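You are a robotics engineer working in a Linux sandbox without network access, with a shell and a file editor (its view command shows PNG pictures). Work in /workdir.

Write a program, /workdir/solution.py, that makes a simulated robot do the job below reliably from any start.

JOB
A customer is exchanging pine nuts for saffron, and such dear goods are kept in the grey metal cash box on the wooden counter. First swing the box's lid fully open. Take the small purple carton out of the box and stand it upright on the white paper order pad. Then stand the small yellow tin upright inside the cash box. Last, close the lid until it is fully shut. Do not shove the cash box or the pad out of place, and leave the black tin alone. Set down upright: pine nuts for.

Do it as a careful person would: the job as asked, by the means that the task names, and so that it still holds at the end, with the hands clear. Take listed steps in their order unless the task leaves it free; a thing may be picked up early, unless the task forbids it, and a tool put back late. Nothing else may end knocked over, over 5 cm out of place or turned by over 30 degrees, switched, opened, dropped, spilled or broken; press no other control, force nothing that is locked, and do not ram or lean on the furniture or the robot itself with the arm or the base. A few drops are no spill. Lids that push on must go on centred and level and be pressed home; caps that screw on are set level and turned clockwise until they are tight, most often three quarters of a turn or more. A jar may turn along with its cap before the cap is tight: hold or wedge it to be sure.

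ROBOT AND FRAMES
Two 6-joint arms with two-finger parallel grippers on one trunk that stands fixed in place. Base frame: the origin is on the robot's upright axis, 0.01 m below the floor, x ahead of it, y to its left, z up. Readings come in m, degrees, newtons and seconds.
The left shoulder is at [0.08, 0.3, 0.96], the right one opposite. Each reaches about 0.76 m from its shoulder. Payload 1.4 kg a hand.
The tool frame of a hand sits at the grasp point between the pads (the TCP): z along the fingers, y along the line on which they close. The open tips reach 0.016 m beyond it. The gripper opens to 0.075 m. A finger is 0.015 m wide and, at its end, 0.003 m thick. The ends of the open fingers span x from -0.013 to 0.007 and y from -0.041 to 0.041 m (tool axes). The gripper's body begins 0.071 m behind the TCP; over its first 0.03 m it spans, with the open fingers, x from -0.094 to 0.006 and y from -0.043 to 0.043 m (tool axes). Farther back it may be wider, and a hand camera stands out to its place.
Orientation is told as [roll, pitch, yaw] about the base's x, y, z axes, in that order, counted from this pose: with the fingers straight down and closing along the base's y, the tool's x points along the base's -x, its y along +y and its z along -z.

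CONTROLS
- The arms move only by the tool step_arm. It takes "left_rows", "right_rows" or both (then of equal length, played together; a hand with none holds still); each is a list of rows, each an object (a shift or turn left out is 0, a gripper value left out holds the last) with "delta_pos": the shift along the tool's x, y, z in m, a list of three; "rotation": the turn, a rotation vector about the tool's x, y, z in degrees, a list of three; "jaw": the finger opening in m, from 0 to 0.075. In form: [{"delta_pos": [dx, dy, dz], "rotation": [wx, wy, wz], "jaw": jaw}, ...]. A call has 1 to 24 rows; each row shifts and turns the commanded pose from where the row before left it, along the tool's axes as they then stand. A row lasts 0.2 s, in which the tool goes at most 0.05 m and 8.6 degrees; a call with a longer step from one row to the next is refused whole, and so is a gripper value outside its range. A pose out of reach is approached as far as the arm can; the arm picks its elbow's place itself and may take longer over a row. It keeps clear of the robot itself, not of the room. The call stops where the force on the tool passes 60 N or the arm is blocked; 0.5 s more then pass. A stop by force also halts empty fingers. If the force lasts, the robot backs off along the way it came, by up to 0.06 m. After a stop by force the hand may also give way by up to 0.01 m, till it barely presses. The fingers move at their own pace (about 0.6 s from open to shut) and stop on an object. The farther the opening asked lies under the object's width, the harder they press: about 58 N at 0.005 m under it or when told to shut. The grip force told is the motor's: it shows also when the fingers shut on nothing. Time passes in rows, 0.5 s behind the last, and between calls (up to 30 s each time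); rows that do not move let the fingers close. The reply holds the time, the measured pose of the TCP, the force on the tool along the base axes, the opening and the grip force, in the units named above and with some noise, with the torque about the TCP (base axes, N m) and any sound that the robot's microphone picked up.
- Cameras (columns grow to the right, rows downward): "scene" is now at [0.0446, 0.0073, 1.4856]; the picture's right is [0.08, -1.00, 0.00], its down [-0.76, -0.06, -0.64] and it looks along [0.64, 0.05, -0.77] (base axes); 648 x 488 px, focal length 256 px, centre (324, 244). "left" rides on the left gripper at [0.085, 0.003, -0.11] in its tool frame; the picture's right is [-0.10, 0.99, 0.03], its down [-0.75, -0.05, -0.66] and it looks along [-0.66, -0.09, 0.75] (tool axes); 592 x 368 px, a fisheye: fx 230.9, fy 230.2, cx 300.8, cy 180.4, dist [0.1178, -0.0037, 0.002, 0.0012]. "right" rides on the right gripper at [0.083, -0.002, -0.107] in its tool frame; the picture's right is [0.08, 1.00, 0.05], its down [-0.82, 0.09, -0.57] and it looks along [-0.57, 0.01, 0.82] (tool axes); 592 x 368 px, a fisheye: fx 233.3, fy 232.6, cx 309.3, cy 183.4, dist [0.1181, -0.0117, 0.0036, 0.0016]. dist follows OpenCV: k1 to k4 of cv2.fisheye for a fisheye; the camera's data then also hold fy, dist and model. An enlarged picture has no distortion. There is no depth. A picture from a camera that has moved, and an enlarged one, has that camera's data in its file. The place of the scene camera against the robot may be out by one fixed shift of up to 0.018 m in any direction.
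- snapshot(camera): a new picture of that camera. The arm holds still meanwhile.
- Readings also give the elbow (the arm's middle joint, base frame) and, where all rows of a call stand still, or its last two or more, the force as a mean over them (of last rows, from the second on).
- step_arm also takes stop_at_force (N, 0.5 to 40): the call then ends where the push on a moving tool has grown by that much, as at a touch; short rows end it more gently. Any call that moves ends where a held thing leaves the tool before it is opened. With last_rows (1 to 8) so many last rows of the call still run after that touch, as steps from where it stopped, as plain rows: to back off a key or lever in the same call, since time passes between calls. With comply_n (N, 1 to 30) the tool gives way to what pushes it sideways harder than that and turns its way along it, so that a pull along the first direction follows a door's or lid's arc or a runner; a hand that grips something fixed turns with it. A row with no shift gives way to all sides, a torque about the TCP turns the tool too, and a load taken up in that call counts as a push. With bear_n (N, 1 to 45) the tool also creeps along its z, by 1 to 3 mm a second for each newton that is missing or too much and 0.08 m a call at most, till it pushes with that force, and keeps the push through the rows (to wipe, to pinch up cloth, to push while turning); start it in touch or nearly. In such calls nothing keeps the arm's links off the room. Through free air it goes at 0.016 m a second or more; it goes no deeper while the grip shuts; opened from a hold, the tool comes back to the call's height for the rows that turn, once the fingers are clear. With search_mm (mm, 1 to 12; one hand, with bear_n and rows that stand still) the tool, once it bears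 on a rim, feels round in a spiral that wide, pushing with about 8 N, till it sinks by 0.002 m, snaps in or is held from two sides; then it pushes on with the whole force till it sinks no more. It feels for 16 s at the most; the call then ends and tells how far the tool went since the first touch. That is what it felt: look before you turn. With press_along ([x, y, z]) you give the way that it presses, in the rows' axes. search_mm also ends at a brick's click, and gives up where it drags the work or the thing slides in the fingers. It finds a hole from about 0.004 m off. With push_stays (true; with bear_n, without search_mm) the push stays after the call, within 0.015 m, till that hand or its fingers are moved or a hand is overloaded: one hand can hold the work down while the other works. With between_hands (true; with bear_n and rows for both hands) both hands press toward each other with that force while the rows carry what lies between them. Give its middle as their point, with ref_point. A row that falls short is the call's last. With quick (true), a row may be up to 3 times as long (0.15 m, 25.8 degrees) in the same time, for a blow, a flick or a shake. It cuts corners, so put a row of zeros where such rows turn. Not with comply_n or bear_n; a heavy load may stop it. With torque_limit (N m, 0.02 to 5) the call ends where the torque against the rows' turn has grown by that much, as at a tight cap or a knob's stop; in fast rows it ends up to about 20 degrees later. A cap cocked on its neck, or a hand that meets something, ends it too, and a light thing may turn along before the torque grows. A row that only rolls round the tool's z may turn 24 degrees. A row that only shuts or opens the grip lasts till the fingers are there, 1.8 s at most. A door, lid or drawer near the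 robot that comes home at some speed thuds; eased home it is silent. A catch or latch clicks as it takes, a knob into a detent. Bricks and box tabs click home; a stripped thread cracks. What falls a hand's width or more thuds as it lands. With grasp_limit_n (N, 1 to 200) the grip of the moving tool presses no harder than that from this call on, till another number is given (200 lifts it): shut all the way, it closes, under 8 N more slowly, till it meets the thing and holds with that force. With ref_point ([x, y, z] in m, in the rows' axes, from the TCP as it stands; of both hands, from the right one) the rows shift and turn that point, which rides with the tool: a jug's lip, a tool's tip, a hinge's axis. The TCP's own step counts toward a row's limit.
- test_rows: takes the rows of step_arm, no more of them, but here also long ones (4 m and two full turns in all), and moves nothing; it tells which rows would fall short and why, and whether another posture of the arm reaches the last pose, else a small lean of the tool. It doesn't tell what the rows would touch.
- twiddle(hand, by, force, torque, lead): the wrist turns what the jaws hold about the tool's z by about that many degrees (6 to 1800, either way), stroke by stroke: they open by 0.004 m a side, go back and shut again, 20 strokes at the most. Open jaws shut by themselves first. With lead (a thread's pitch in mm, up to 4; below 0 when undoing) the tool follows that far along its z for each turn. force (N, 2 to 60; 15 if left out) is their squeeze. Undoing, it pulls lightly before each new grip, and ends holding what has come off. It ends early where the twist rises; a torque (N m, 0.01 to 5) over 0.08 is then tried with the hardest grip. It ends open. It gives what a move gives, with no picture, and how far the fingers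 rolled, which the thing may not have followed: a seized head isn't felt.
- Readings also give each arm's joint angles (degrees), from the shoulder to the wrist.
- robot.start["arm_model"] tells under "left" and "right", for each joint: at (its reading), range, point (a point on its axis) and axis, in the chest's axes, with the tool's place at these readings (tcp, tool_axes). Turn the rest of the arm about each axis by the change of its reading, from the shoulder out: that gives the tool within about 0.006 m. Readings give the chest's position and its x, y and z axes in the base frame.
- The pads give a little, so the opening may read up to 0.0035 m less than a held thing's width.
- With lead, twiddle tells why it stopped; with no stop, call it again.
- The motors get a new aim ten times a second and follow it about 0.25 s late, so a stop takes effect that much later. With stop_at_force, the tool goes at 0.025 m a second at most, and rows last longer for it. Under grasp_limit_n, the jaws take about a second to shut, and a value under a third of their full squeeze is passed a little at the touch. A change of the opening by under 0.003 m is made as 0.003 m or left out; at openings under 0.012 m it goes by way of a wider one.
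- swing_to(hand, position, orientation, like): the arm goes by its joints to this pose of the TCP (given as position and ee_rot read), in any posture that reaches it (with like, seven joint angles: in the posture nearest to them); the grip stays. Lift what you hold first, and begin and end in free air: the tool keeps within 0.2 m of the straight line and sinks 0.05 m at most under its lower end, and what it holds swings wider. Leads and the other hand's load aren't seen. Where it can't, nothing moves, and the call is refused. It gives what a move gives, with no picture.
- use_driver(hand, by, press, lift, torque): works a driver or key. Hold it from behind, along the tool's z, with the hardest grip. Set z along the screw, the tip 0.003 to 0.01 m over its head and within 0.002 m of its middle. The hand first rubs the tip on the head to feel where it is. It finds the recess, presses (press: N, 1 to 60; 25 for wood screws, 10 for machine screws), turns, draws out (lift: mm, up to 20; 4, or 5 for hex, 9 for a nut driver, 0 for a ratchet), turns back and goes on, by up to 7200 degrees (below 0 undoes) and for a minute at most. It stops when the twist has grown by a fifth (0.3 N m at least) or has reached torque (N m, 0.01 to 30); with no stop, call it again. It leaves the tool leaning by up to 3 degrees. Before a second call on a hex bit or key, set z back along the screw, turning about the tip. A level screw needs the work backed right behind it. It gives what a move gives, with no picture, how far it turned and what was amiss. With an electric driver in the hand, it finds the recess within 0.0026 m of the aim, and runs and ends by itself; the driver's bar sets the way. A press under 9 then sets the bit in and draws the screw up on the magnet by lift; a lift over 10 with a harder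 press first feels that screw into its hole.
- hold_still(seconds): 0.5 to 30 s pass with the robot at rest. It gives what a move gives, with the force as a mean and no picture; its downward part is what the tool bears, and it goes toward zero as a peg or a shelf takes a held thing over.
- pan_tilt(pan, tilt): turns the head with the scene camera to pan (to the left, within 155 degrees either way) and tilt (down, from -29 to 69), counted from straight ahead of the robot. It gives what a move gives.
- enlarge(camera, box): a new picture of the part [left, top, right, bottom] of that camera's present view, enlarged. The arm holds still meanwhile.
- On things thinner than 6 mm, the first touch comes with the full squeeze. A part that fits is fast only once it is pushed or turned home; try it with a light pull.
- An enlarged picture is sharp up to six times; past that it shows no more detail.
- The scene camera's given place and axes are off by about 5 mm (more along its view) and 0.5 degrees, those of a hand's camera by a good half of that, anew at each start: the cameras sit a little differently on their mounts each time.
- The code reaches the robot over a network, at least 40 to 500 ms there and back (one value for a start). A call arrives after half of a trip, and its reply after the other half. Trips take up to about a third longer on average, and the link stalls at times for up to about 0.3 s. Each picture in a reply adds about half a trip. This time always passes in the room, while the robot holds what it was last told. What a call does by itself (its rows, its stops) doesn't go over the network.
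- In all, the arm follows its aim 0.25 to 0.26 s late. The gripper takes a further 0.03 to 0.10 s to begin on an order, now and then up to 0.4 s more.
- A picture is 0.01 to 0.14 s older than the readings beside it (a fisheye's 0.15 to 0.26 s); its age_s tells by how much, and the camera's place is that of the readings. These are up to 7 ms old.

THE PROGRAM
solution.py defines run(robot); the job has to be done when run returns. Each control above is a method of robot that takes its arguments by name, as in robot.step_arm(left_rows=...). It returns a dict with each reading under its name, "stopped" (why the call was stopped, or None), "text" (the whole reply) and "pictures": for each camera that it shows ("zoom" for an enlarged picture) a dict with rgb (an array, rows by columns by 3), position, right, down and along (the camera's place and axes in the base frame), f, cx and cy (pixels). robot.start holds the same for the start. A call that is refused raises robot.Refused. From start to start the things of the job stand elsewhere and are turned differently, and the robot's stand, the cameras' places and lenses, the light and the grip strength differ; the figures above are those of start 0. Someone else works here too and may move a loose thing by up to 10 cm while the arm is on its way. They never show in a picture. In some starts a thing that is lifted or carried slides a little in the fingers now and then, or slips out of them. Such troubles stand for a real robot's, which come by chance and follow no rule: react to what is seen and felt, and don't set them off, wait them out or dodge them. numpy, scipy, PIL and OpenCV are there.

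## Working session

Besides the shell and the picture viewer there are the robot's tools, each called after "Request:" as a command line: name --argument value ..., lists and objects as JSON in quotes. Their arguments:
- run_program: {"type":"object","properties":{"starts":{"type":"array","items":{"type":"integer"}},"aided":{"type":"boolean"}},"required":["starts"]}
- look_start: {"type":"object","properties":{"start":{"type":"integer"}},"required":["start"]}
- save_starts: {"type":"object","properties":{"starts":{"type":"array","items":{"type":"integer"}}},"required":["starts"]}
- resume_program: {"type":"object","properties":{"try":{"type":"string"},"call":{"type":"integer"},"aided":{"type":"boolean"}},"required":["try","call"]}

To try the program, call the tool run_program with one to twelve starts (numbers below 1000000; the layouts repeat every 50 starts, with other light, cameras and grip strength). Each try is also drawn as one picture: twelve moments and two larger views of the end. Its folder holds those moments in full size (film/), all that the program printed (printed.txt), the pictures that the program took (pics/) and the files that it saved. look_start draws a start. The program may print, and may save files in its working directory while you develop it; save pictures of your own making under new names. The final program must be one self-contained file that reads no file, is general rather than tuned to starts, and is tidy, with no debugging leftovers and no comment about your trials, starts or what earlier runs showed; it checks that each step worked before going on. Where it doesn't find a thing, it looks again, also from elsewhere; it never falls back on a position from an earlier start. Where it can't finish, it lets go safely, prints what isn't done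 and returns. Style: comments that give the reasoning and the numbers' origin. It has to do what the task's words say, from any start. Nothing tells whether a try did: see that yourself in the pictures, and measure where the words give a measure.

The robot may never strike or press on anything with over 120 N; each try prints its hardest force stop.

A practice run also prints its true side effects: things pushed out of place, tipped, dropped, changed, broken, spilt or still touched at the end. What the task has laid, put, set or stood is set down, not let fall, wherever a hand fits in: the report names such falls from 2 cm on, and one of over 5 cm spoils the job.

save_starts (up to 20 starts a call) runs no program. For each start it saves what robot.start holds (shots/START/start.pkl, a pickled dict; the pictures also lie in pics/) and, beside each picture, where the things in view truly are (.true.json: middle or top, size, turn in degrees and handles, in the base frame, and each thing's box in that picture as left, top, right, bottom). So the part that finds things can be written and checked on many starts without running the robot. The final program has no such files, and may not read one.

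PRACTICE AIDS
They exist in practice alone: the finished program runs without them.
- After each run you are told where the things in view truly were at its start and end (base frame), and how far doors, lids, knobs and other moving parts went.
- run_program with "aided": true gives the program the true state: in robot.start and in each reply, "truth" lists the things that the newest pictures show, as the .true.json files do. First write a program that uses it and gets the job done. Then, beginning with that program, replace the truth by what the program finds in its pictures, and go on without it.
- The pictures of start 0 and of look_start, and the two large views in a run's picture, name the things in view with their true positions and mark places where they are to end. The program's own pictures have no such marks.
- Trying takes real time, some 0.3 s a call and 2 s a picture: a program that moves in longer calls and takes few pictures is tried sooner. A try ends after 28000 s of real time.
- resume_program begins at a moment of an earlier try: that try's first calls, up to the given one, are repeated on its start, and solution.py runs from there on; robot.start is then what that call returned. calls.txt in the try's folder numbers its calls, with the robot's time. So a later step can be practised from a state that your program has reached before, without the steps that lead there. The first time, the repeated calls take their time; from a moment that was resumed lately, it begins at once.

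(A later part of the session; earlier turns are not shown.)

```bash
cd /workdir; cat src/c_arm.py src/d_head.py src/g_job.py dev/dbg.py
```

```text
# ---------------------------------------------------------------- arms

OPEN = 0.075                # widest opening of the jaws
TIP = 0.016                 # the fingertips lie this far beyond the TCP
HAND_DOWN = np.diag([-1.0, 1.0, -1.0])


def hand_axes(heading, tilt, roll=0):
    """Tool axes with the fingers raised by tilt from straight down toward heading.

    With no roll the jaws close level and the camera hangs under the hand; with
    a roll of 90 degrees either way one finger lies above the other.
    """
    return turn(UP, heading) @ turn([0, 1, 0], -tilt) @ HAND_DOWN @ turn(UP, roll)


class Arm:
    """One arm: its kinematics, the pose it was told (aim) and the pose it reads."""

    # Lengths and joint ranges as robot.start["arm_model"] gives them. The elbow
    # is straight at 13.75 degrees and is kept 5 degrees short of that.
    SHOULDER, UPPER, FORE, WRIST, KINK = 0.02, 0.264, 0.2522, 0.074, 13.75
    TOOL = np.array([0.044, 0.0, 0.1663])
    LOWEST = np.array([-100, -60, 19, -88, -88, -118])
    HIGHEST = np.array([100, 100, 175, 88, 88, 118])
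    # N m per radian: the motors' torque against the joints' lag behind the aim.
    STIFFNESS = np.array([80, 80, 80, 10, 10, 10])

    def __init__(self, robot, side):
        self.robot, self.side = robot, side
        self.outward = 1 if side == "left" else -1
        self.base = np.array([0.06, 0.3 * self.outward, 0.96])
        self.heard = ""
        self.read(robot.start)
        self.aim, self.aim_axes = self.position, self.axes

    def read(self, reply):
        self.position = np.array(reply[f"{self.side}_position"])
        self.axes = Rotation.from_euler("xyz", reply[f"{self.side}_ee_rot"], degrees=True).as_matrix() @ HAND_DOWN
        self.width = reply[f"{self.side}_width"]
        self.heard += "".join(line for line in reply["text"].splitlines() if line.startswith("heard"))

    def joints(self, position, axes):
        """The joint angles for a pose of the TCP; the elbow loses a degree for each mm out of reach."""
        wrist = position - axes @ self.TOOL - self.base
        out, across = level(heading_of(wrist)), level(heading_of(wrist) + 90)
        thumb, fingers = axes[:, 0], axes[:, 2]
        link = unit(fingers - (fingers @ across) * across)
        square = np.cross(across, link)
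        far, high = (wrist - self.WRIST * link) @ out - self.SHOULDER, wrist[2] - self.WRIST * link[2]
        stretch = (far ** 2 + high ** 2 - self.UPPER ** 2 - self.FORE ** 2) / (2 * self.UPPER * self.FORE)
        bend = np.arccos(max(stretch, -1)) if stretch < 1 else 2.25 * (1 - stretch)
        shoulder = heading_of((high, far)) - heading_of((self.UPPER + self.FORE * np.cos(bend),
                                                         self.FORE * np.sin(bend)))
        elbow = np.degrees(bend) + self.KINK
        return np.array([heading_of(wrist), shoulder, elbow,
                         heading_of((link[2], link @ out)) % 360 - shoulder - elbow,
                         np.degrees(np.arcsin(fingers @ across)),
                         heading_of((square @ thumb, np.cross(square, thumb) @ fingers))])

    def pose(self, joints):
        """The pose of the TCP at these joint angles."""
        out, across = level(joints[0]), level(joints[0] + 90)
        upper, fore, link = (turn(across, angle) @ UP for angle in np.cumsum(joints[1:4]) - [0, self.KINK, 0])
        square = np.cross(across, link)
        fingers = turn(square, -joints[4]) @ link
        thumb = turn(fingers, joints[5]) @ square
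        axes = np.column_stack([thumb, np.cross(fingers, thumb), fingers])
        wrist = self.base + self.SHOULDER * out + self.UPPER * upper + self.FORE * fore + self.WRIST * link
        return wrist + axes @ self.TOOL, axes

    def slack(self, poses):
        """How many degrees the joints stay from their limits in all of the poses."""
        joints = np.array([self.joints(*pose) for pose in poses])
        return np.minimum(joints - self.LOWEST, self.HIGHEST - joints).min()

    def pushing(self, position, axes, force):
        """The aim at which the soft joints exert a force while the hand stays in this pose."""
        joints = self.joints(position, axes)
        levers = np.array([self.pose(joints + step)[0] - self.pose(joints)[0] for step in 0.01 * np.eye(6)])
        return self.pose(joints + np.degrees(levers @ force / np.radians(0.01) / self.STIFFNESS))

    def follow(self, poses, step=0.03, jaw=None, **options):
        """Lead the aim through the poses, step metres a row. False if the robot stopped the move."""
        if self.slack(poses) < -1:
            say("range", np.array([self.joints(*pose) for pose in poses]))
            raise Failure(f"the {self.side} arm cannot reach that far")
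        rows, longest_turn = [], 25.5 if options.get("quick") else 8
        for position, axes in poses:
            start, start_axes = self.aim, self.aim_axes
            whole_turn = rotvec(start_axes.T @ axes)
            count = int(max(np.linalg.norm(position - start) / step, np.linalg.norm(whole_turn) / longest_turn)) + 1
            for done in range(count):
                now = start_axes @ from_rotvec(whole_turn * done / count)
                rows.append({"delta_pos": ((position - start) @ now / count).tolist(),
                             "rotation": (whole_turn / count).tolist(),
                             **({} if jaw is None else {"jaw": float(jaw)})})
            self.aim, self.aim_axes = position, axes
        for first in range(0, len(rows), 24):
            reply = self.robot.step_arm(**{f"{self.side}_rows": rows[first:first + 24]}, **options)
            self.read(reply)
            if reply["stopped"]:
                self.aim, self.aim_axes = self.position, self.axes
                return False
        return True

    def move(self, position, axes=None, **options):
        return self.follow([(position, self.aim_axes if axes is None else axes)], **options)

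    def shift(self, by, **options):
        return self.move(self.aim + by, **options)

    def set_jaws(self, opening, **options):
        return self.move(self.aim, jaw=opening, **options)

    def settle(self, position, tolerance=0.002, along=np.eye(3)):
        """Work off the joints' friction until the hand reads the position."""
        for _ in range(5):
            miss = along.T @ along @ (position - self.position)
            if np.linalg.norm(miss) < tolerance or not self.shift(np.clip(miss, -0.006, 0.006), step=0.004):
                break

    def feel(self, direction, limit, step):
        """Creep on until the hand stays behind its aim; True if it met something within limit.

        The force reading drowns in the joints' friction, but the position is
        steady to 0.1 mm. The move before must have gone the same way, so that
        the friction is already taken up.
        """
        least = (self.aim - self.position) @ direction
        for _ in range(round(limit / step)):
            self.shift(step * direction)
            lag = (self.aim - self.position) @ direction
            if lag - least > 1.2 * step:
                return True
            least = min(least, lag)
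        return False

    def travel(self, position, axes, **options):
        """Go to a pose through free air, by the joints, never lower than the lower end."""
        start, end = self.joints(self.aim, self.aim_axes), self.joints(position, axes)
        floor = min(self.aim[2], position[2])
        poses = [self.pose(joints) for joints in np.linspace(start, end, int(abs(end - start).max() / 6) + 2)[1:]]
        done = self.follow([(np.maximum(point, [-9, -9, floor]), turned) for point, turned in poses], **options)
        # Friction accounts for 1 cm at most. Beyond that the robot has cut the move short and
        # taken the pose it reached as its aim.
        if np.linalg.norm(self.aim - self.position) > 0.02:
            self.aim, self.aim_axes = self.position, self.axes
            return False
        return done

    def park(self):
        """Rise clear of the counter and swing out of the head camera's sight."""
        position = self.base + [0.22, 0.13 * self.outward, 0.16]
        if self.aim[2] < position[2] - 0.06:
            heading = heading_of(self.aim - self.base)
            risen = self.aim - 0.02 * level(heading) + (position[2] - 0.04 - self.aim[2]) * UP
            # High up the wrist cannot keep the fingers pointing down.
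            self.move(risen, self.aim_axes if self.slack([(risen, self.aim_axes)]) > 0 else hand_axes(heading, 30))
        self.travel(position, hand_axes(30 * self.outward, 30), step=0.045)

    def look(self):
        # A hand camera's picture is up to 0.26 s older than its pose: let the arm come to rest.
        self.read(self.robot.hold_still(seconds=0.5))
        return View(self.robot.snapshot(camera=self.side)["pictures"][self.side])


# ---------------------------------------------------------------- the head camera

COUNTER = 0.90


class Head:
    """Finds things with the scene camera."""

    def __init__(self, robot):
        self.robot = robot
        self.view = None

    def look(self, pan=-8, tilt=50):
        self.robot.pan_tilt(pan=pan, tilt=tilt)
        self.view = View(self.robot.snapshot(camera="scene")["pictures"]["scene"])

    def close_up(self, point, width):
        """An enlarged picture that is so many metres wide at the point."""
        view = self.view
        rows, columns = view.light.shape
        half = np.array([1, rows / columns]) * view.picture["f"] * width / 2 / np.linalg.norm(point - view.eye)
        middle = np.clip(view.pixels(point), half, [columns, rows] - half)
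        box = [int(edge) for edge in (*(middle - half), *(middle + half))]
        return View(self.robot.enlarge(camera="scene", box=box)["pictures"]["zoom"], view)

    def find(self, kind):
        spots = [(x, y, COUNTER) for x in np.arange(0.33, 0.8, 0.12) for y in np.arange(-0.5, 0.3, 0.12)]
        thing = search(self.view, kind, spots, 0.06)
        if thing is None:
            return None
        near = self.close_up(thing.middle, max(kind.size) + 0.25)
        thing, share = thing.fitted(near, kind.colour(near), (0.02, 0.02, 1e-5, 10, 0.04))
        note(kind.name, near, thing, share)
        return thing

    def rear_edge(self, box):
        """The change of colour across the shut box's rear edge, in steps of 0.2 mm, where no arm hides it."""
        grid = box.at([[(x, y, Box.size[2]) for y in np.linspace(-0.11, -0.04, 40)]
                       for x in np.arange(0.05, 0.13, 0.0002)])
        view = self.close_up(grid.mean((0, 1)), 0.3)
        return gaussian_filter1d(view.sample(Box.colour(view), grid).mean(1), 4, order=1)


# ---------------------------------------------------------------- the job

class Job:
    def __init__(self, robot):
        self.left, self.right, self.head = Arm(robot, "left"), Arm(robot, "right"), Head(robot)

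    def do(self):
        self.right.park()
        self.left.park()
        self.head.look()
        box = self.head.find(Box)
        lid = Lid(self.left, self.head, box)
        lid.open()
        lid.close()


def run(robot):
    Job(robot).do()


import pickle as _pk, traceback as _tb
np.set_printoptions(precision=3, suppress=True, linewidth=200)
_OUT, _T, _N, _LOG = [], {}, [0], []
def _state():
    l, b = _T.get('cash box lid'), _T.get('cash box')
    if not l or not b: return ''
    _T.setdefault('_b0', b); d = (np.array(b['centre']) - _T['_b0']['centre']) * 1000
    s = f"lid {l['now']} box {d[0]:.0f},{d[1]:.0f} y{b['yaw'] - _T['_b0']['yaw']:.0f} t{b['tilt']}"
    for n in ('saffron carton', 'pine nut tin'):
        if n in _T:
            t = _T[n]; k = (t['centre'], t['tilt'], t['yaw'])
            if _T.get('_' + n) != k: s += f" {n.split()[-1]} {t['centre']} t{t['tilt']} y{t['yaw']:.0f}"
            _T['_' + n] = k
    return s
def say(*a):
    _LOG.append(f'#{_N[0]} ' + ' '.join(str(np.round(x, 3 if abs(x).max() < 2 else 1)) if isinstance(x, np.ndarray) else f'{x:.4g}' if isinstance(x, float) else str(x) for x in a) + ' || ' + _state())
def note(tag, view, thing, score):
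    _OUT.append(dict(tag=tag, picture=view.picture, grey=view.grey, n=_N[0], truth=dict(_T), thing=thing and (type(thing).__name__, thing.foot, thing.heading, thing.scale)))
    if thing: say('see', tag, thing.foot, float(thing.heading), float(thing.scale), 'score', float(score))
class _Wrap:
    def __init__(s, robot): s.robot, s.start, s.Refused = robot, robot.start, robot.Refused; s.take(robot.start)
    def take(s, r): _T.update({t['name']: t for t in r.get('truth', []) if 'centre' in t})
    def __getattr__(s, name):
        def f(**kw):
            r = getattr(s.robot, name)(**kw); _N[0] += 1; s.take(r)
            h = [l for l in r['text'].splitlines() if l.startswith('heard')]
            if r.get('stopped') or h: say('!!', r.get('stopped'), h)
            return r
        return f
_run = run
def run(robot):
    try: _run(_Wrap(robot))
    except Exception as e: print(repr(e)); _LOG.append(_tb.format_exc())
    finally:
        say('end'); _pk.dump(_OUT, open('out.pkl', 'wb')); open('log.txt', 'w').write('\n'.join(_LOG) + '\n')
```

```bash
cd /workdir; cat src/e_lid.py; cat dev/build.sh dev/l.sh dev/dyn.py dev/lay.py dev/see.py
```

```text
# ---------------------------------------------------------------- the lid

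class Lid:
    """The left hand's work on the lid, with one finger above the other and the camera to the right."""

    HINGE = (0.0855, 0, 0.055)
    LOCK = (-0.088, 0, 0.030)
    RIM = 0.170
    DEEP = 0.02
    GRIP_AT, STOP = 62, 105

    def __init__(self, arm, head, box):
        self.arm, self.head = arm, head
        self.seen, self.box = box, box
        self.ahead = level(box.heading)

        def ease(choice):
            self.skew, self.side, self.last_tilt = choice
            low = [self.before(height, 0.065) for height in (-0.04, 0.1)] + [self.lifting(40)]
            high = [(position + 0.02 * self.ahead, axes) for position, axes in map(self.gripping, (62, 105))]
            return (2 * min(arm.slack(low), 10) + 5 * min(arm.slack(high), 5)
                    - 0.5 * abs(self.skew + 5) - 200 * self.side - 0.5 * self.last_tilt)

        self.skew, self.side, self.last_tilt = max(product((5, -5, -15, -25), (0, 0.02, 0.05, 0.09), (80, 90, 100)),
                                                   key=ease)
        say("lid plan", self.skew, self.side, self.last_tilt)

    def directions(self, angle):
        """Along the lid away from the hinge, and the way in which it opens."""
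        swing = turn(level(self.box.heading + 90), angle)
        return swing @ -self.ahead, swing @ UP

    def rim(self, angle, inward=0.0, side=0.0):
        hinge = self.box.at(np.add(self.HINGE, (0, side, 0)))
        return hinge + (self.RIM * self.box.scale - inward) * self.directions(angle)[0]

    def hand(self, point, tilt=80, opening=OPEN):
        """The pose that has the lower fingertip at the point."""
        axes = hand_axes(self.box.heading + self.skew, tilt, -90)
        return point - TIP * axes[:, 2] - opening / 2 * axes[:, 1], axes

    def before(self, height, gap=0.0):
        return self.hand(self.rim(0) - gap * self.ahead + height * UP)

    def bearing(self, angle, pose, inward=0.0):
        outward, opening = self.directions(angle)
        return self.arm.pushing(*pose, 2.3 * np.cos(np.radians(angle + 15)) * opening - inward * outward)

    def lifting(self, angle):
        return self.bearing(angle, self.hand(self.rim(angle) + 0.008 * UP, min(75 + angle / 3, 100)), 0.7)

    def gripping(self, angle, opening=0.012, deep=DEEP):
        tilt = np.interp(angle, (0, 30, self.GRIP_AT, self.STOP), (68, 85, 103, self.last_tilt))
        position, axes = self.hand(self.rim(angle, 0.003, self.side), tilt, opening)
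        return position + deep * axes[:, 2], axes

    def sight_lock(self, reach):
        """Shift the box sideways and in height to where the hand's camera sees its lock."""
        view, box = self.arm.look(), self.box
        lock = Lock(box.at(self.LOCK) - 0.01 * box.scale * UP, box.heading, box.scale)
        score, seen = lock.best_shift(view, Lock.colour(view), np.array([level(box.heading + 90), UP]), reach)
        note("lock", view, seen, score)
        say("lock shift", (seen.foot - lock.foot) * 1000, score)
        if score > Lock.least_score:
            self.box = box.moved(seen.foot - lock.foot)

    def touch_wall(self, height, gap):
        arm = self.arm
        arm.move(*self.before(height, gap))
        before = self.head.rear_edge(self.seen)
        for _ in range(round((gap + 0.05) / 0.004)):
            arm.shift(0.004 * self.ahead)
            nudge = np.correlate(self.head.rear_edge(self.seen), before, "full").argmax() - len(before) + 1
            if nudge >= 3:
                say("touched", nudge * 0.2, (arm.position - self.before(height)[0]) * 1000)
                self.box = self.box.moved((arm.position - self.before(height)[0]) @ self.ahead * self.ahead)
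                return
        raise Failure("the finger does not meet the cash box")

    def get_under_lip(self, gap):
        arm = self.arm
        for _ in range(3):
            self.touch_wall(-0.022, gap)
            touch, lead = arm.position, (arm.aim - arm.position) @ self.ahead
            arm.move(*self.before(-0.034, 0.025), step=0.01)
            self.sight_lock(0.024)
            say("touch height", (touch - self.before(0)[0])[2])
            if -0.033 < (touch - self.before(0)[0])[2] < -0.006:
                break
            gap = 0.012
        start = self.before(-0.035)[0]
        arm.move(start - 0.015 * self.ahead, step=0.01)
        arm.settle(start, 0.003, UP[None])
        arm.shift((0.014 + lead) * self.ahead, step=0.005)

    def flick(self, stroke, pitch):
        arm = self.arm
        z0 = (arm.position - self.before(0)[0])[2]
        top = arm.aim + stroke * unit(UP + 0.04 * self.ahead), turn(level(self.box.heading + 90), pitch) @ arm.aim_axes
        arm.follow([top, self.lifting(15)], step=0.15, quick=True)
        say("FLICK", stroke, z0, (arm.position - self.before(0)[0])[2], (arm.position - arm.aim) * 1000)
        return (arm.position - self.before(0)[0])[2] > 0.02

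    def open(self):
        arm, lock = self.arm, self.lock_from_above()
        arm.travel(*self.before(0.07, 0.05), jaw=OPEN)
        arm.move(*self.before(-0.005, 0.05))
        self.sight_lock(0.05)
        gap = 0.04
        for stroke, pitch in ((0.13, 0), (0.149, 0), (0.12, 15)):
            self.get_under_lip(gap)
            if self.flick(stroke, pitch):
                break
            arm.move(*self.before(-0.02), step=0.01)
            gap = 0.012
        for angles in ((22, 26, 30), (35, 40, 45), (50, 55, 60), (65, 70), (73, 76), (79, 82), (85, 88), (91, 94), (97, 100)):
            if arm.slack([self.lifting(angles[-1])]) < 0:
                break
            arm.follow([self.lifting(angle) for angle in angles], step=0.01)
            say("arc", angles[-1], (arm.position - arm.aim) * 1000)
        arm.shift(-0.07 * arm.aim_axes[:, 2])
        arm.park()
        pushed = self.lock_from_above() - lock
        say("pushed", pushed * 1000)
        self.seen, self.box = self.seen.moved(pushed), self.box.moved(pushed)

    def lock_from_above(self):
        box = self.seen
        lock = Lock(box.at(self.LOCK) - 0.01 * box.scale * UP, box.heading, box.scale)
        view = self.head.close_up(lock.middle, 0.3)
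        score, seen = lock.best_shift(view, Lock.colour(view), np.eye(3)[:2], 0.04)
        note("lock above", view, seen, score)
        say("lock above", (seen.foot - lock.foot) * 1000, score)
        return seen.foot

    def close(self):
        arm = self.arm
        position, axes = self.gripping(self.STOP)
        arm.travel(position - 0.07 * axes[:, 2], axes, jaw=0.055)
        for _ in range(3):
            position, axes = self.gripping(self.STOP)
            while arm.slack([(position, axes)]) < 0:
                position = position - 0.001 * self.ahead
            arm.move(position, step=0.01, jaw=0.055)
            say("there", (arm.position - self.gripping(self.STOP)[0]) * 1000)
            arm.set_jaws(0, grasp_limit_n=9)
            say("pinched", arm.width, (arm.position - self.gripping(self.STOP)[0]) * 1000)
            note("pinch", arm.look(), None, 0)
            if arm.width > 0.001:
                break
            arm.set_jaws(0.055)
            self.box = self.box.moved(0.012 * self.ahead)
        self.box = self.box.moved((arm.position - position) * UP)
        for angles in ((95, 90), (85, 80, 75), (70, 65, 60)):
            arm.follow([self.gripping(angle) for angle in angles], step=0.008)
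            say("pull", angles[-1], (arm.position - arm.aim) * 1000, arm.width)
        for opening in (0.035, 0.06):
            arm.move(*self.gripping(58, opening), jaw=opening, step=0.008)
        say("opened")
        note("carry", arm.look(), None, 0)
        arm.heard = ""
        for angles in ((55, 50, 45), (40, 35, 30), (25, 20, 15), (10, 5, 3)):
            arm.follow([self.bearing(angle, self.gripping(angle, 0.06)) for angle in angles], step=0.01)
            say("lower", angles[-1], (arm.position - arm.aim) * 1000, arm.heard)
        note("low", arm.look(), None, 0)
        arm.move(*self.gripping(2, 0.06, -0.035), step=0.004)
        say("out", arm.heard)
        arm.park()


cd /workdir; cat src/[a-z]_*.py $1 dev/dbg.py > solution.py; python dev/chk.py
# logs of a run, without the sighting lines unless a pattern is given
cd /workdir; for r in runs/$1*; do echo "== $r"; grep -v '^ ' $r/log.txt | grep -v "${2:-see }" | cut -c1-${3:-190}; done
# rough model of the arm's own lag (PD joints, point masses), to see how the fingertip strays in a quick move
from see import *
exec(open('/workdir/src/c_arm.py').read()+open('/workdir/src/e_lid.py').read())
class R0: start=pickle.load(open('/workdir/shots/0/start.pkl','rb'))
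def chain(arm,q):
    out, across = level(q[0]), level(q[0] + 90)
    upper, fore, link = (turn(across, a) @ UP for a in np.cumsum(q[1:4]) - [0, arm.KINK, 0])
    sq=np.cross(across,link); p,ax=arm.pose(q)
    s=arm.base+arm.SHOULDER*out; e=s+arm.UPPER*upper; w=e+arm.FORE*fore; w2=w+arm.WRIST*link
    O=[arm.base,s,e,w,w2,w2]; A=[UP,across,across,across,-sq,ax[:,2]]
    M=[((s+e)/2,1.47,2),((e+w)/2,0.98,3),(w+0.06*link,0.47,4),(w2+0.04*ax[:,2],0.4,5),(w2+0.09*ax[:,2]+0.02*ax[:,0],0.7,6)]
    def J(P,n=6): return np.array([np.cross(A[i],P-O[i])*(i<n) for i in range(6)]).T
    H=np.diag([.032]*3+[.004]*3)+sum(m*J(P,n).T@J(P,n) for P,m,n in M)
    return p,ax,H,J
def fly(arm,start,poses,sign,T=0.9,kd=np.array([5,5,5,1.5,1.5,1.5]),load=None):
    P=[start]
    for p,a in poses:
        p0,a0=P[-1]; P+=[((p0+p)/2,a0@from_rotvec(rotvec(a0.T@a)/2)),(p,a)]
    Q=np.radians([arm.joints(*x) for x in P]); q=Q[0].copy(); v=np.zeros(6); dt=0.004; tr=[]
    for t in np.arange(0,T,dt):
        qc=np.array([np.interp(t,np.arange(len(Q))*0.1,Q[:,i]) for i in range(6)])
        p,ax,H,J=chain(arm,np.degrees(q)); tip=p+TIP*ax[:,2]-sign*OPEN/2*ax[:,1]; tr.append(tip)
        tau=arm.STIFFNESS*(qc-q)
        if load is not None and tip[2]>load: tau=tau+J(tip).T@(-2.2*UP)
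        v=np.linalg.solve(H+dt*np.diag(kd),H@v+dt*tau); q=q+dt*v
    return np.array(tr)
if __name__=='__main__':
  arm=Arm(R0,'left')
  for s in (0,3):
    box=true_things(layout(s)['T'])[Box]; ahead=level(box.heading); left=level(box.heading+90)
    for roll,tilt,skew,d,lean,pitch,hold in ((-90,80,-5,.09,.04,0,15),(-90,80,-5,.13,.04,0,15),(90,75,0,.149,.04,0,17),(90,75,0,.149,.12,0,25),(90,75,0,.149,.04,0,35),(90,75,0,.149,.1,0,38),(90,75,0,.149,.16,0,20),(90,75,0,.12,.08,0,20),(90,75,0,.11,.1,15,22),(90,75,0,.149,.15,15,30)):
        lid=Lid(box,arm,box.heading+skew,roll); st=lid.hand(lid.rim(0)-0.035*UP,tilt)
        top=(st[0]+d*unit(UP+lean*ahead),turn(left,pitch)@st[1]); h=lid.bearing(hold,lid.hand(lid.rim(hold),tilt-pitch/2),1.5)
        tr=fly(arm,st,[top,h],np.sign(st[1][2,1]),load=lid.rim(0)[2])-box.at(HINGE)
        z=tr[:,2]; r=np.where(z>0,np.hypot(tr@ahead,z),-tr@ahead)-RIM*box.scale; n=z.argmax(); f=lambda a,zz:np.interp(zz,z[:n+1],a[:n+1],right=np.nan)
        zs=[0,.02,.04,.06,.08,.1]
        print(s,roll,tilt,d,lean,pitch,hold,'out',np.round(f(r,zs)*1000),f'max {r.max()*1000:.0f} min {r.min()*1000:.0f} side {(tr@left).min()*1000:.0f} {(tr@left).max()*1000:.0f} v {f(np.gradient(z)/.004,0):.2f} top {z.max():.3f}')
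import sys; sys.path.insert(0,'/workdir/dev')
from lib0 import *
import json
Z=np.array([0,0,1.])
def layout(s):
    T={}
    for c in ['left','right','scene']:
        for t in json.load(open(f'/workdir/shots/{s}/pics/000_{c}.true.json'))['things']: T[t['name']]=t
    lid=T['cash box lid']; H=np.array(lid['pivot']); u=H-lid['handles'][0]; u[2]=0; D=np.linalg.norm(u); u=unit(u)
    return dict(T=T,H=H,u=u,v=np.cross(Z,u),k=D/0.176,az=np.degrees(np.arctan2(u[1],u[0])),zt=T['order pad']['foot_top_z'][0],pad=np.array(T['order pad']['centre']),tin=np.array(T['pine nut tin']['centre']),pep=np.array(T['pepper tin']['centre']))
import sys,pickle,json; sys.path.insert(0,'/workdir/dev')
from lay import layout
from mont import mont
exec(open('/workdir/src/a_base.py').read()+open('/workdir/src/b_see.py').read())
np.set_printoptions(precision=2,suppress=True,linewidth=220)
def true_things(T):
    o={}
    for n,K,d in(('cash box',Box,90),('order pad',Pad,90),('pine nut tin',Tin,0),('saffron carton',Carton,90)):
        if n in T:
            t=T[n]; o[K]=K([*t['centre'][:2],t['foot_top_z'][0]],wrap(t['yaw']+d,180),sum(t['size'])/sum(K.size) if K is not Box else t['size'][0]/0.254)
    return o
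def draw(view,things,im=None,col=(0,255,0),k=1,pts=None):
    if im is None: im=cv2.resize((255*(view.picture['rgb'][:,:,::-1]/255.)**0.75).astype(np.uint8),None,fx=k,fy=k,interpolation=cv2.INTER_CUBIC)
    for t in things:
        if t is None: continue
        s=Screen(view.eye,t.middle); P=s.solid(along_outline(t.outline(s),200)[0]); uv=(np.array(view.pixels(P)).T+0.5)*k-0.5
        cv2.polylines(im,[np.int32(np.clip(uv,-9999,9999)*16)],True,col,1,cv2.LINE_AA,4)
    if pts is not None:
        for p in (np.array(view.pixels(pts)).T+0.5)*k-0.5: cv2.circle(im,tuple(np.int32(p*16)),16,(0,0,255),-1,cv2.LINE_AA,4)
    return im
def true_box(L): return Box([*(L['H']-0.0855*L['k']*L['u'])[:2],L['zt']],L['az'],L['k'])
```

View /workdir/start0/pics/000_scene.png

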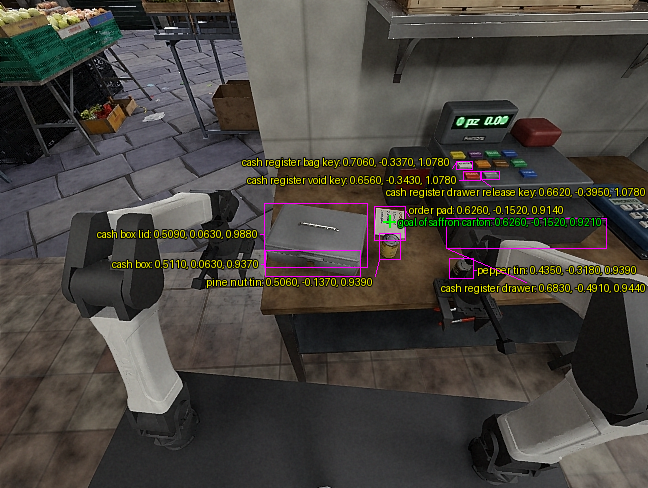

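```bash
cd /workdir; ls runs | tail -8; ls runs/029*; sh dev/l.sh 029; cat shots/0/pics/000_scene.true.json | python -c "
import json,sys
for t in json.load(sys.stdin)['things']: print(t)"; cat dev/w.py dev/mont.py
```

```text
026_start2
026_start5
027_start2
027_start5
028_start2
028_start4
029_start2
029_start4
runs/029_start2:
calls.txt
film
film.png
log.txt
out.pkl
pics
printed.txt
solution.py

runs/029_start4:
calls.txt
film
film.png
log.txt
out.pkl
pics
printed.txt
solution.py
== runs/029_start2
#7 lid plan -5 0 80 || lid -0.0 box 0,0 y0 t0
#8 lock above [ 3.3 -1.7  0. ] 0.9978 || lid -0.0 box 0,0 y0 t0
#12 lock shift [ -3.2 -14.7  10. ] 0.8379 || lid -0.0 box 0,0 y0 t0
#44 touched 1.4 [15.2 -3.1  3.5] || lid -0.0 box 1,-1 y0 t0 carton [0.585, 0.171, 0.941] t0 y78
#47 lock shift [ 1.1  4.9 -5. ] 0.6548 || lid -0.0 box 1,-1 y0 t0
#47 touch height -0.01355 || lid -0.0 box 1,-1 y0 t0
#50 FLICK 0.13 -0.03065 0.05825 [ -3.4  -0.7 -15.4] || lid 18.2 box 0,0 y0 t0
#51 arc 30 [ -5.9  -0.2 -23.1] || lid 27.6 box 0,0 y0 t0
#52 arc 45 [ -4.4   0.1 -11.2] || lid 43.5 box 0,0 y0 t0
#53 arc 60 [-5.  -0.5 -1.9] || lid 58.7 box 0,0 y0 t0
#54 arc 70 [-5.2  0.4  2.3] || lid 68.9 box 0,0 y0 t0
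#55 arc 76 [-4.2  0.5  2.8] || lid 75.1 box 0,0 y0 t0
#56 arc 82 [-4.3  1.8  3.5] || lid 95.2 box 0,0 y0 t0
#57 arc 88 [-4.3  3.5  4.8] || lid 105.0 box 0,0 y0 t0
#58 arc 94 [-4.4  2.1  5.7] || lid 105.0 box 0,0 y0 t0
#59 arc 100 [-3.5  2.7  5.4] || lid 105.0 box 0,0 y0 t0
#62 lock above [ 3.3 -1.7  0. ] 0.9982 || lid 105.0 box 0,0 y0 t0
#62 pushed [0. 0. 0.] || lid 105.0 box 0,0 y0 t0
#65 there [-2.6  1.4  8.2] || lid 105.0 box 0,0 y0 t0
#66 pinched 0.0152 [-1.74   1.483 -1.728] || lid 105.0 box 0,0 y0 t0 carton [0.585, 0.171, 0.941] t0 y77
#69 pull 90 [3.5 2.1 0.8] 0.0141 || lid 91.9 box 0,0 y0 t0
#70 pull 75 [2.6 2.  2.8] 0.0125 || lid 76.9 box 0,0 y0 t0
#71 pull 60 [2.1 2.3 5.4] 0.0125 || lid 62.1 box 0,0 y0 t0
#73 opened || lid 52.7 box 0,0 y0 t0
#76 lower 45 [  3.3  -1.3 -16.7]  || lid 39.3 box 0,0 y0 t0
#77 lower 30 [  3.   -0.9 -30.3]  || lid 24.2 box -2,0 y0 t0 carton [0.582, 0.171, 0.941] t0 y78
#78 lower 15 [ -0.3  -0.7 -23.1]  || lid 14.5 box -6,1 y1 t0 carton [0.579, 0.172, 0.941] t0 y79
#79 lower 3 [ -5.2   0.3 -13. ]  || lid 6.5 box -6,1 y1 t0
#82 out  || lid 1.3 box -32,9 y0 t0 carton [0.553, 0.18, 0.941] t0 y78
#83 !! None ['heard: click'] || lid -0.0 box -41,12 y0 t0 carton [0.543, 0.184, 0.941] t0 y78
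#84 end || lid -0.0 box -41,12 y0 t0
== runs/029_start4
#7 lid plan 5 0.05 100 || lid -0.0 box 0,0 y0 t0
#8 lock above [ 6.7 -1.7  0. ] 1 || lid -0.0 box 0,0 y0 t0
#12 lock shift [-0.  -3.3 15. ] 0.8288 || lid -0.0 box 0,0 y0 t0
#36 touched 3.6 [-2.  -1.4  0.4] || lid -0.0 box 3,-1 y0 t0 carton [0.604, 0.205, 0.944] t0 y91
#39 lock shift [-0.  -6.7  3.3] 0.6826 || lid -0.0 box 3,-1 y0 t0
#39 touch height -0.02497 || lid -0.0 box 3,-1 y0 t0
#43 FLICK 0.13 -0.03657 0.04753 [ -3.1   1.8 -29.1] || lid 15.3 box 3,0 y0 t0 carton [0.606, 0.206, 0.944] t0 y91
#44 arc 30 [ -4.8   0.7 -29. ] || lid 26.9 box 4,-1 y1 t0 carton [0.606, 0.205, 0.944] t0 y91
#45 arc 45 [ -4.1   0.2 -13. ] || lid 43.7 box 4,-1 y1 t0
#46 arc 60 [-4.8 -2.6 -2.6] || lid 58.9 box 4,-1 y1 t0
#47 arc 70 [-4.7 -1.9  1.8] || lid 69.2 box 4,-1 y1 t0
#48 arc 76 [-4.5 -1.3  3.2] || lid 75.5 box 4,-1 y1 t0
#49 arc 82 [-4.5 -0.4  4.7] || lid 98.6 box 4,-1 y1 t0
#50 arc 88 [-4.5  0.4  4.5] || lid 105.0 box 4,-1 y1 t0 carton [0.607, 0.205, 0.944] t0 y91
#51 arc 94 [-4.5  0.7  5.1] || lid 105.0 box 4,-1 y1 t0
#52 arc 100 [-4.6 -0.3  5.9] || lid 105.0 box 4,-1 y1 t0
#55 lock above [10.  -3.3  0. ] 1 || lid 105.0 box 4,-1 y1 t0
#55 pushed [ 3.3 -1.7  0. ] || lid 105.0 box 4,-1 y1 t0
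#58 there [-2.5 -1.7  2.8] || lid 105.0 box 5,-1 y1 t2 carton [0.608, 0.205, 0.948] t2 y91
#59 pinched 0.0159 [  0.2  -2.8 -12.3] || lid 105.0 box 8,1 y-1 t0 carton [0.611, 0.208, 0.944] t0 y90
#62 !! stopped in row 6 (left hand): the held thing left the tool; the commanded pose is now the measured one [] || lid 105.0 box 8,1 y-1 t0
#62 pull 90 [0. 0. 0.] 0 || lid 105.0 box 8,1 y-1 t0
#63 pull 75 [ 4.   2.1 -6. ] 0 || lid 105.0 box 8,1 y-1 t0
#64 pull 60 [ 2.8  0.5 -5.6] 0 || lid 105.0 box 8,1 y-1 t0
#66 opened || lid 105.0 box 8,1 y-1 t0
#69 lower 45 [ 3.   0.5 -0.2]  || lid 105.0 box 8,1 y-1 t0
#70 lower 30 [3.3 0.3 0.3]  || lid 105.0 box 8,1 y-1 t0
#71 lower 15 [2.  1.  1.2]  || lid 105.0 box 8,1 y-1 t0
#72 lower 3 [-0.4  1.2  6.6]  || lid 105.0 box 8,1 y-1 t0
#75 out  || lid 105.0 box 8,1 y-1 t0
#77 end || lid 105.0 box 8,1 y-1 t0
{'name': 'cash box lid', 'centre': [0.509, 0.063, 0.988], 'handles': [[0.423, 0.075, 0.971]], 'moves': 'turns', 'axis': [0.15, 0.99, 0.0], 'pivot': [0.597, 0.05, 0.965], 'now': -0.0, 'shut_open': [0.0, 105.0], 'box': [264, 203, 367, 267]}
{'name': 'saffron carton', 'centre': [0.491, 0.065, 0.944], 'size': [0.066, 0.035, 0.06], 'yaw': 82.0, 'tilt': 0, 'foot_top_z': [0.914, 0.974]}
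{'name': 'order pad', 'centre': [0.626, -0.152, 0.914], 'size': [0.127, 0.09, 0.008], 'yaw': 174.0, 'tilt': 0, 'foot_top_z': [0.91, 0.918], 'box': [374, 206, 405, 240]}
{'name': 'pine nut tin', 'centre': [0.506, -0.137, 0.939], 'size': [0.045, 0.045, 0.058], 'yaw': -167.0, 'tilt': 0, 'foot_top_z': [0.91, 0.968], 'box': [379, 233, 400, 259]}
{'name': 'pepper tin', 'centre': [0.435, -0.318, 0.939], 'size': [0.045, 0.045, 0.058], 'yaw': 79.0, 'tilt': 0, 'foot_top_z': [0.91, 0.968], 'box': [449, 258, 473, 278]}
{'name': 'cash box', 'centre': [0.511, 0.063, 0.937], 'size': [0.254, 0.171, 0.054], 'yaw': -98.0, 'tilt': 0, 'foot_top_z': [0.91, 0.964], 'box': [265, 250, 360, 276]}
{'name': 'cash register void key', 'centre': [0.656, -0.343, 1.078], 'handles': [[0.656, -0.343, 1.082]], 'moves': 'slides', 'axis': [0.0, 0.0, -1.0], 'now': -0.0, 'shut_open': [0.0, 0.004], 'box': [463, 171, 480, 180]}
{'name': 'cash register drawer release key', 'centre': [0.662, -0.395, 1.078], 'handles': [[0.662, -0.395, 1.082]], 'moves': 'slides', 'axis': [0.0, 0.0, -1.0], 'now': -0.0, 'shut_open': [0.0, 0.004], 'box': [481, 171, 499, 179]}
{'name': 'cash register drawer', 'centre': [0.683, -0.491, 0.944], 'handles': [[0.562, -0.506, 0.998]], 'moves': 'slides', 'axis': [-0.99, -0.12, 0.0], 'now': 0.0, 'shut_open': [0.0, 0.24], 'box': [446, 218, 606, 248]}
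{'name': 'cash register bag key', 'centre': [0.706, -0.337, 1.078], 'handles': [[0.706, -0.337, 1.082]], 'moves': 'slides', 'axis': [0.0, 0.0, -1.0], 'now': -0.0, 'shut_open': [0.0, 0.004], 'box': [456, 161, 472, 169]}
from see import *
import see
o=pickle.load(open(f'runs/{sys.argv[1]}/out.pkl','rb')); cols=int(sys.argv[2]); I=[int(a) for a in sys.argv[3:]] or range(len(o)); ims=[]
for i in I:
    e=o[i]; v=View(e['picture']); t=e['thing'] and getattr(see,e['thing'][0])(*e['thing'][1:])
    im=draw(v,[t]); ims.append(im[::-1,::-1].copy() if v.eye[2]<1.4 else im)
w=min(592,1700//cols); mont(ims,'pics/m.png',cols,(w,int(w*0.68)),[f"{i} {o[i]['tag']}" for i in I])
import sys,cv2,numpy as np
def mont(ims,out,cols,size=None,labels=None):
    ims=[cv2.imread(i) if isinstance(i,str) else i for i in ims]
    if size is None: size=(ims[0].shape[1],ims[0].shape[0])
    L=[]
    for k,i in enumerate(ims):
        s=min(size[0]/i.shape[1],size[1]/i.shape[0])
        j=cv2.resize(i,(int(i.shape[1]*s),int(i.shape[0]*s)),interpolation=cv2.INTER_AREA if s<1 else cv2.INTER_CUBIC)
        c=np.zeros((size[1],size[0],3),np.uint8); c[:j.shape[0],:j.shape[1]]=j
        if labels: cv2.putText(c,str(labels[k]),(3,14),0,0.5,(0,255,255),1)
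        L.append(c)
    while len(L)%cols: L.append(np.zeros_like(L[0]))
    cv2.imwrite(out,np.vstack([np.hstack(L[r:r+cols]) for r in range(0,len(L),cols)]))
if __name__=='__main__':
    out,cols,w,h=sys.argv[1:5]; f=sys.argv[5:]
    mont(f,out,int(cols),(int(w),int(h)),[x.split('/')[1][-8:]+' '+x.split('/')[-1][:-4] for x in f])
```

View /workdir/runs/029_start2/film.png

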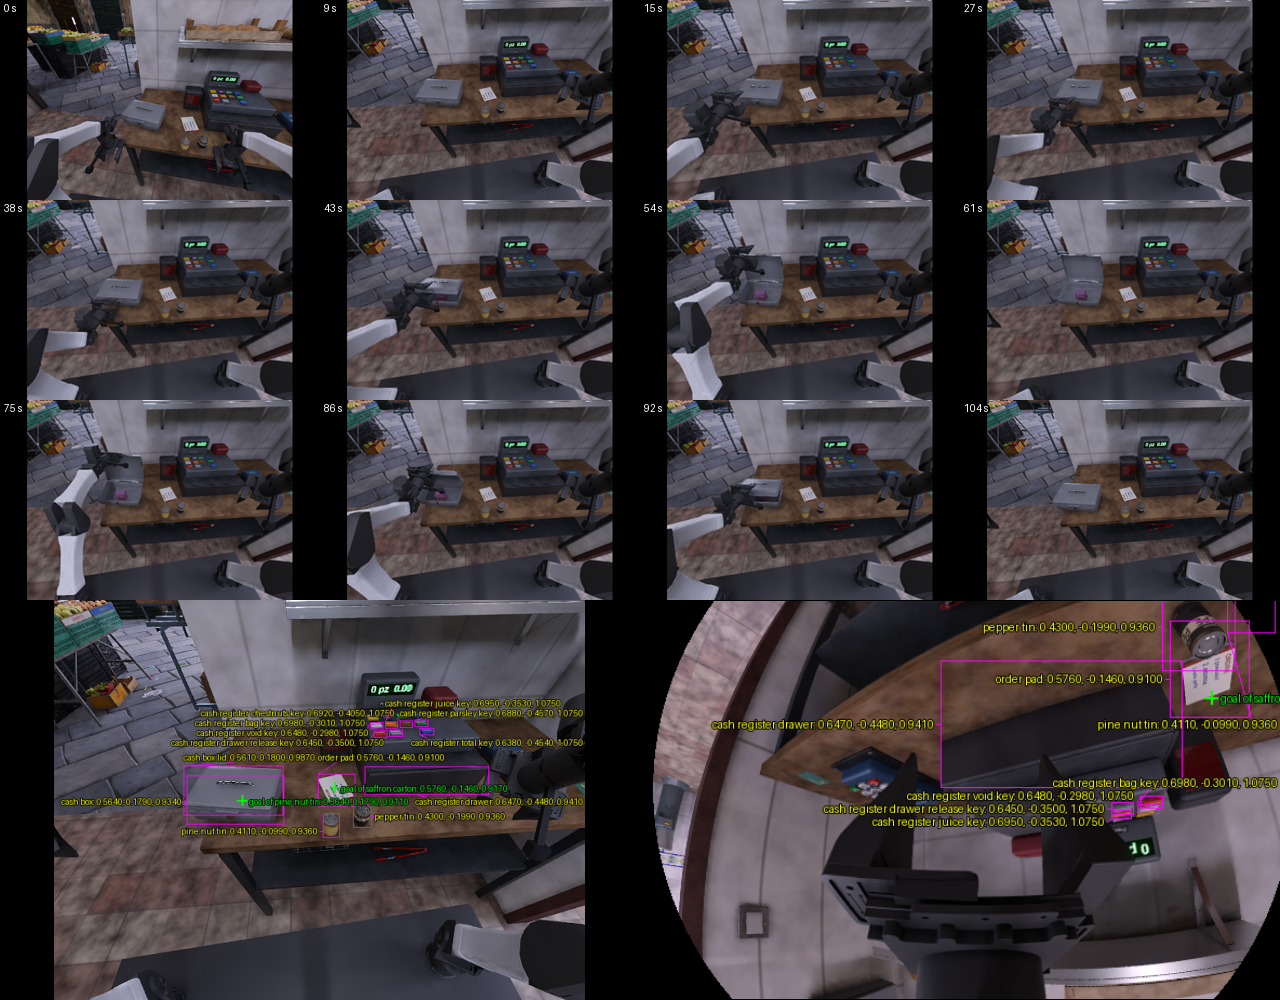

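```bash
cd /workdir; python dev/w.py 029_start2 3; cat runs/029_start2/calls.txt | tail -30 | cut -c1-150
```

```text
55 50.7 s step_arm
56 51.8 s step_arm
57 52.9 s step_arm
58 53.9 s step_arm
59 55.0 s step_arm
60 56.3 s step_arm
61 60.9 s step_arm
62 61.1 s enlarge
63 66.7 s step_arm
64 68.6 s step_arm
65 70.8 s step_arm
66 75.0 s step_arm
67 76.2 s hold_still
68 76.3 s snapshot
69 78.8 s step_arm
70 81.2 s step_arm
71 83.0 s step_arm
72 84.1 s step_arm
73 85.1 s step_arm
74 86.3 s hold_still
75 86.4 s snapshot
76 88.2 s step_arm
77 90.1 s step_arm
78 92.0 s step_arm
79 93.7 s step_arm
80 94.9 s hold_still
81 95.0 s snapshot
82 98.8 s step_arm
83 100.1 s step_arm
84 103.7 s step_arm
```

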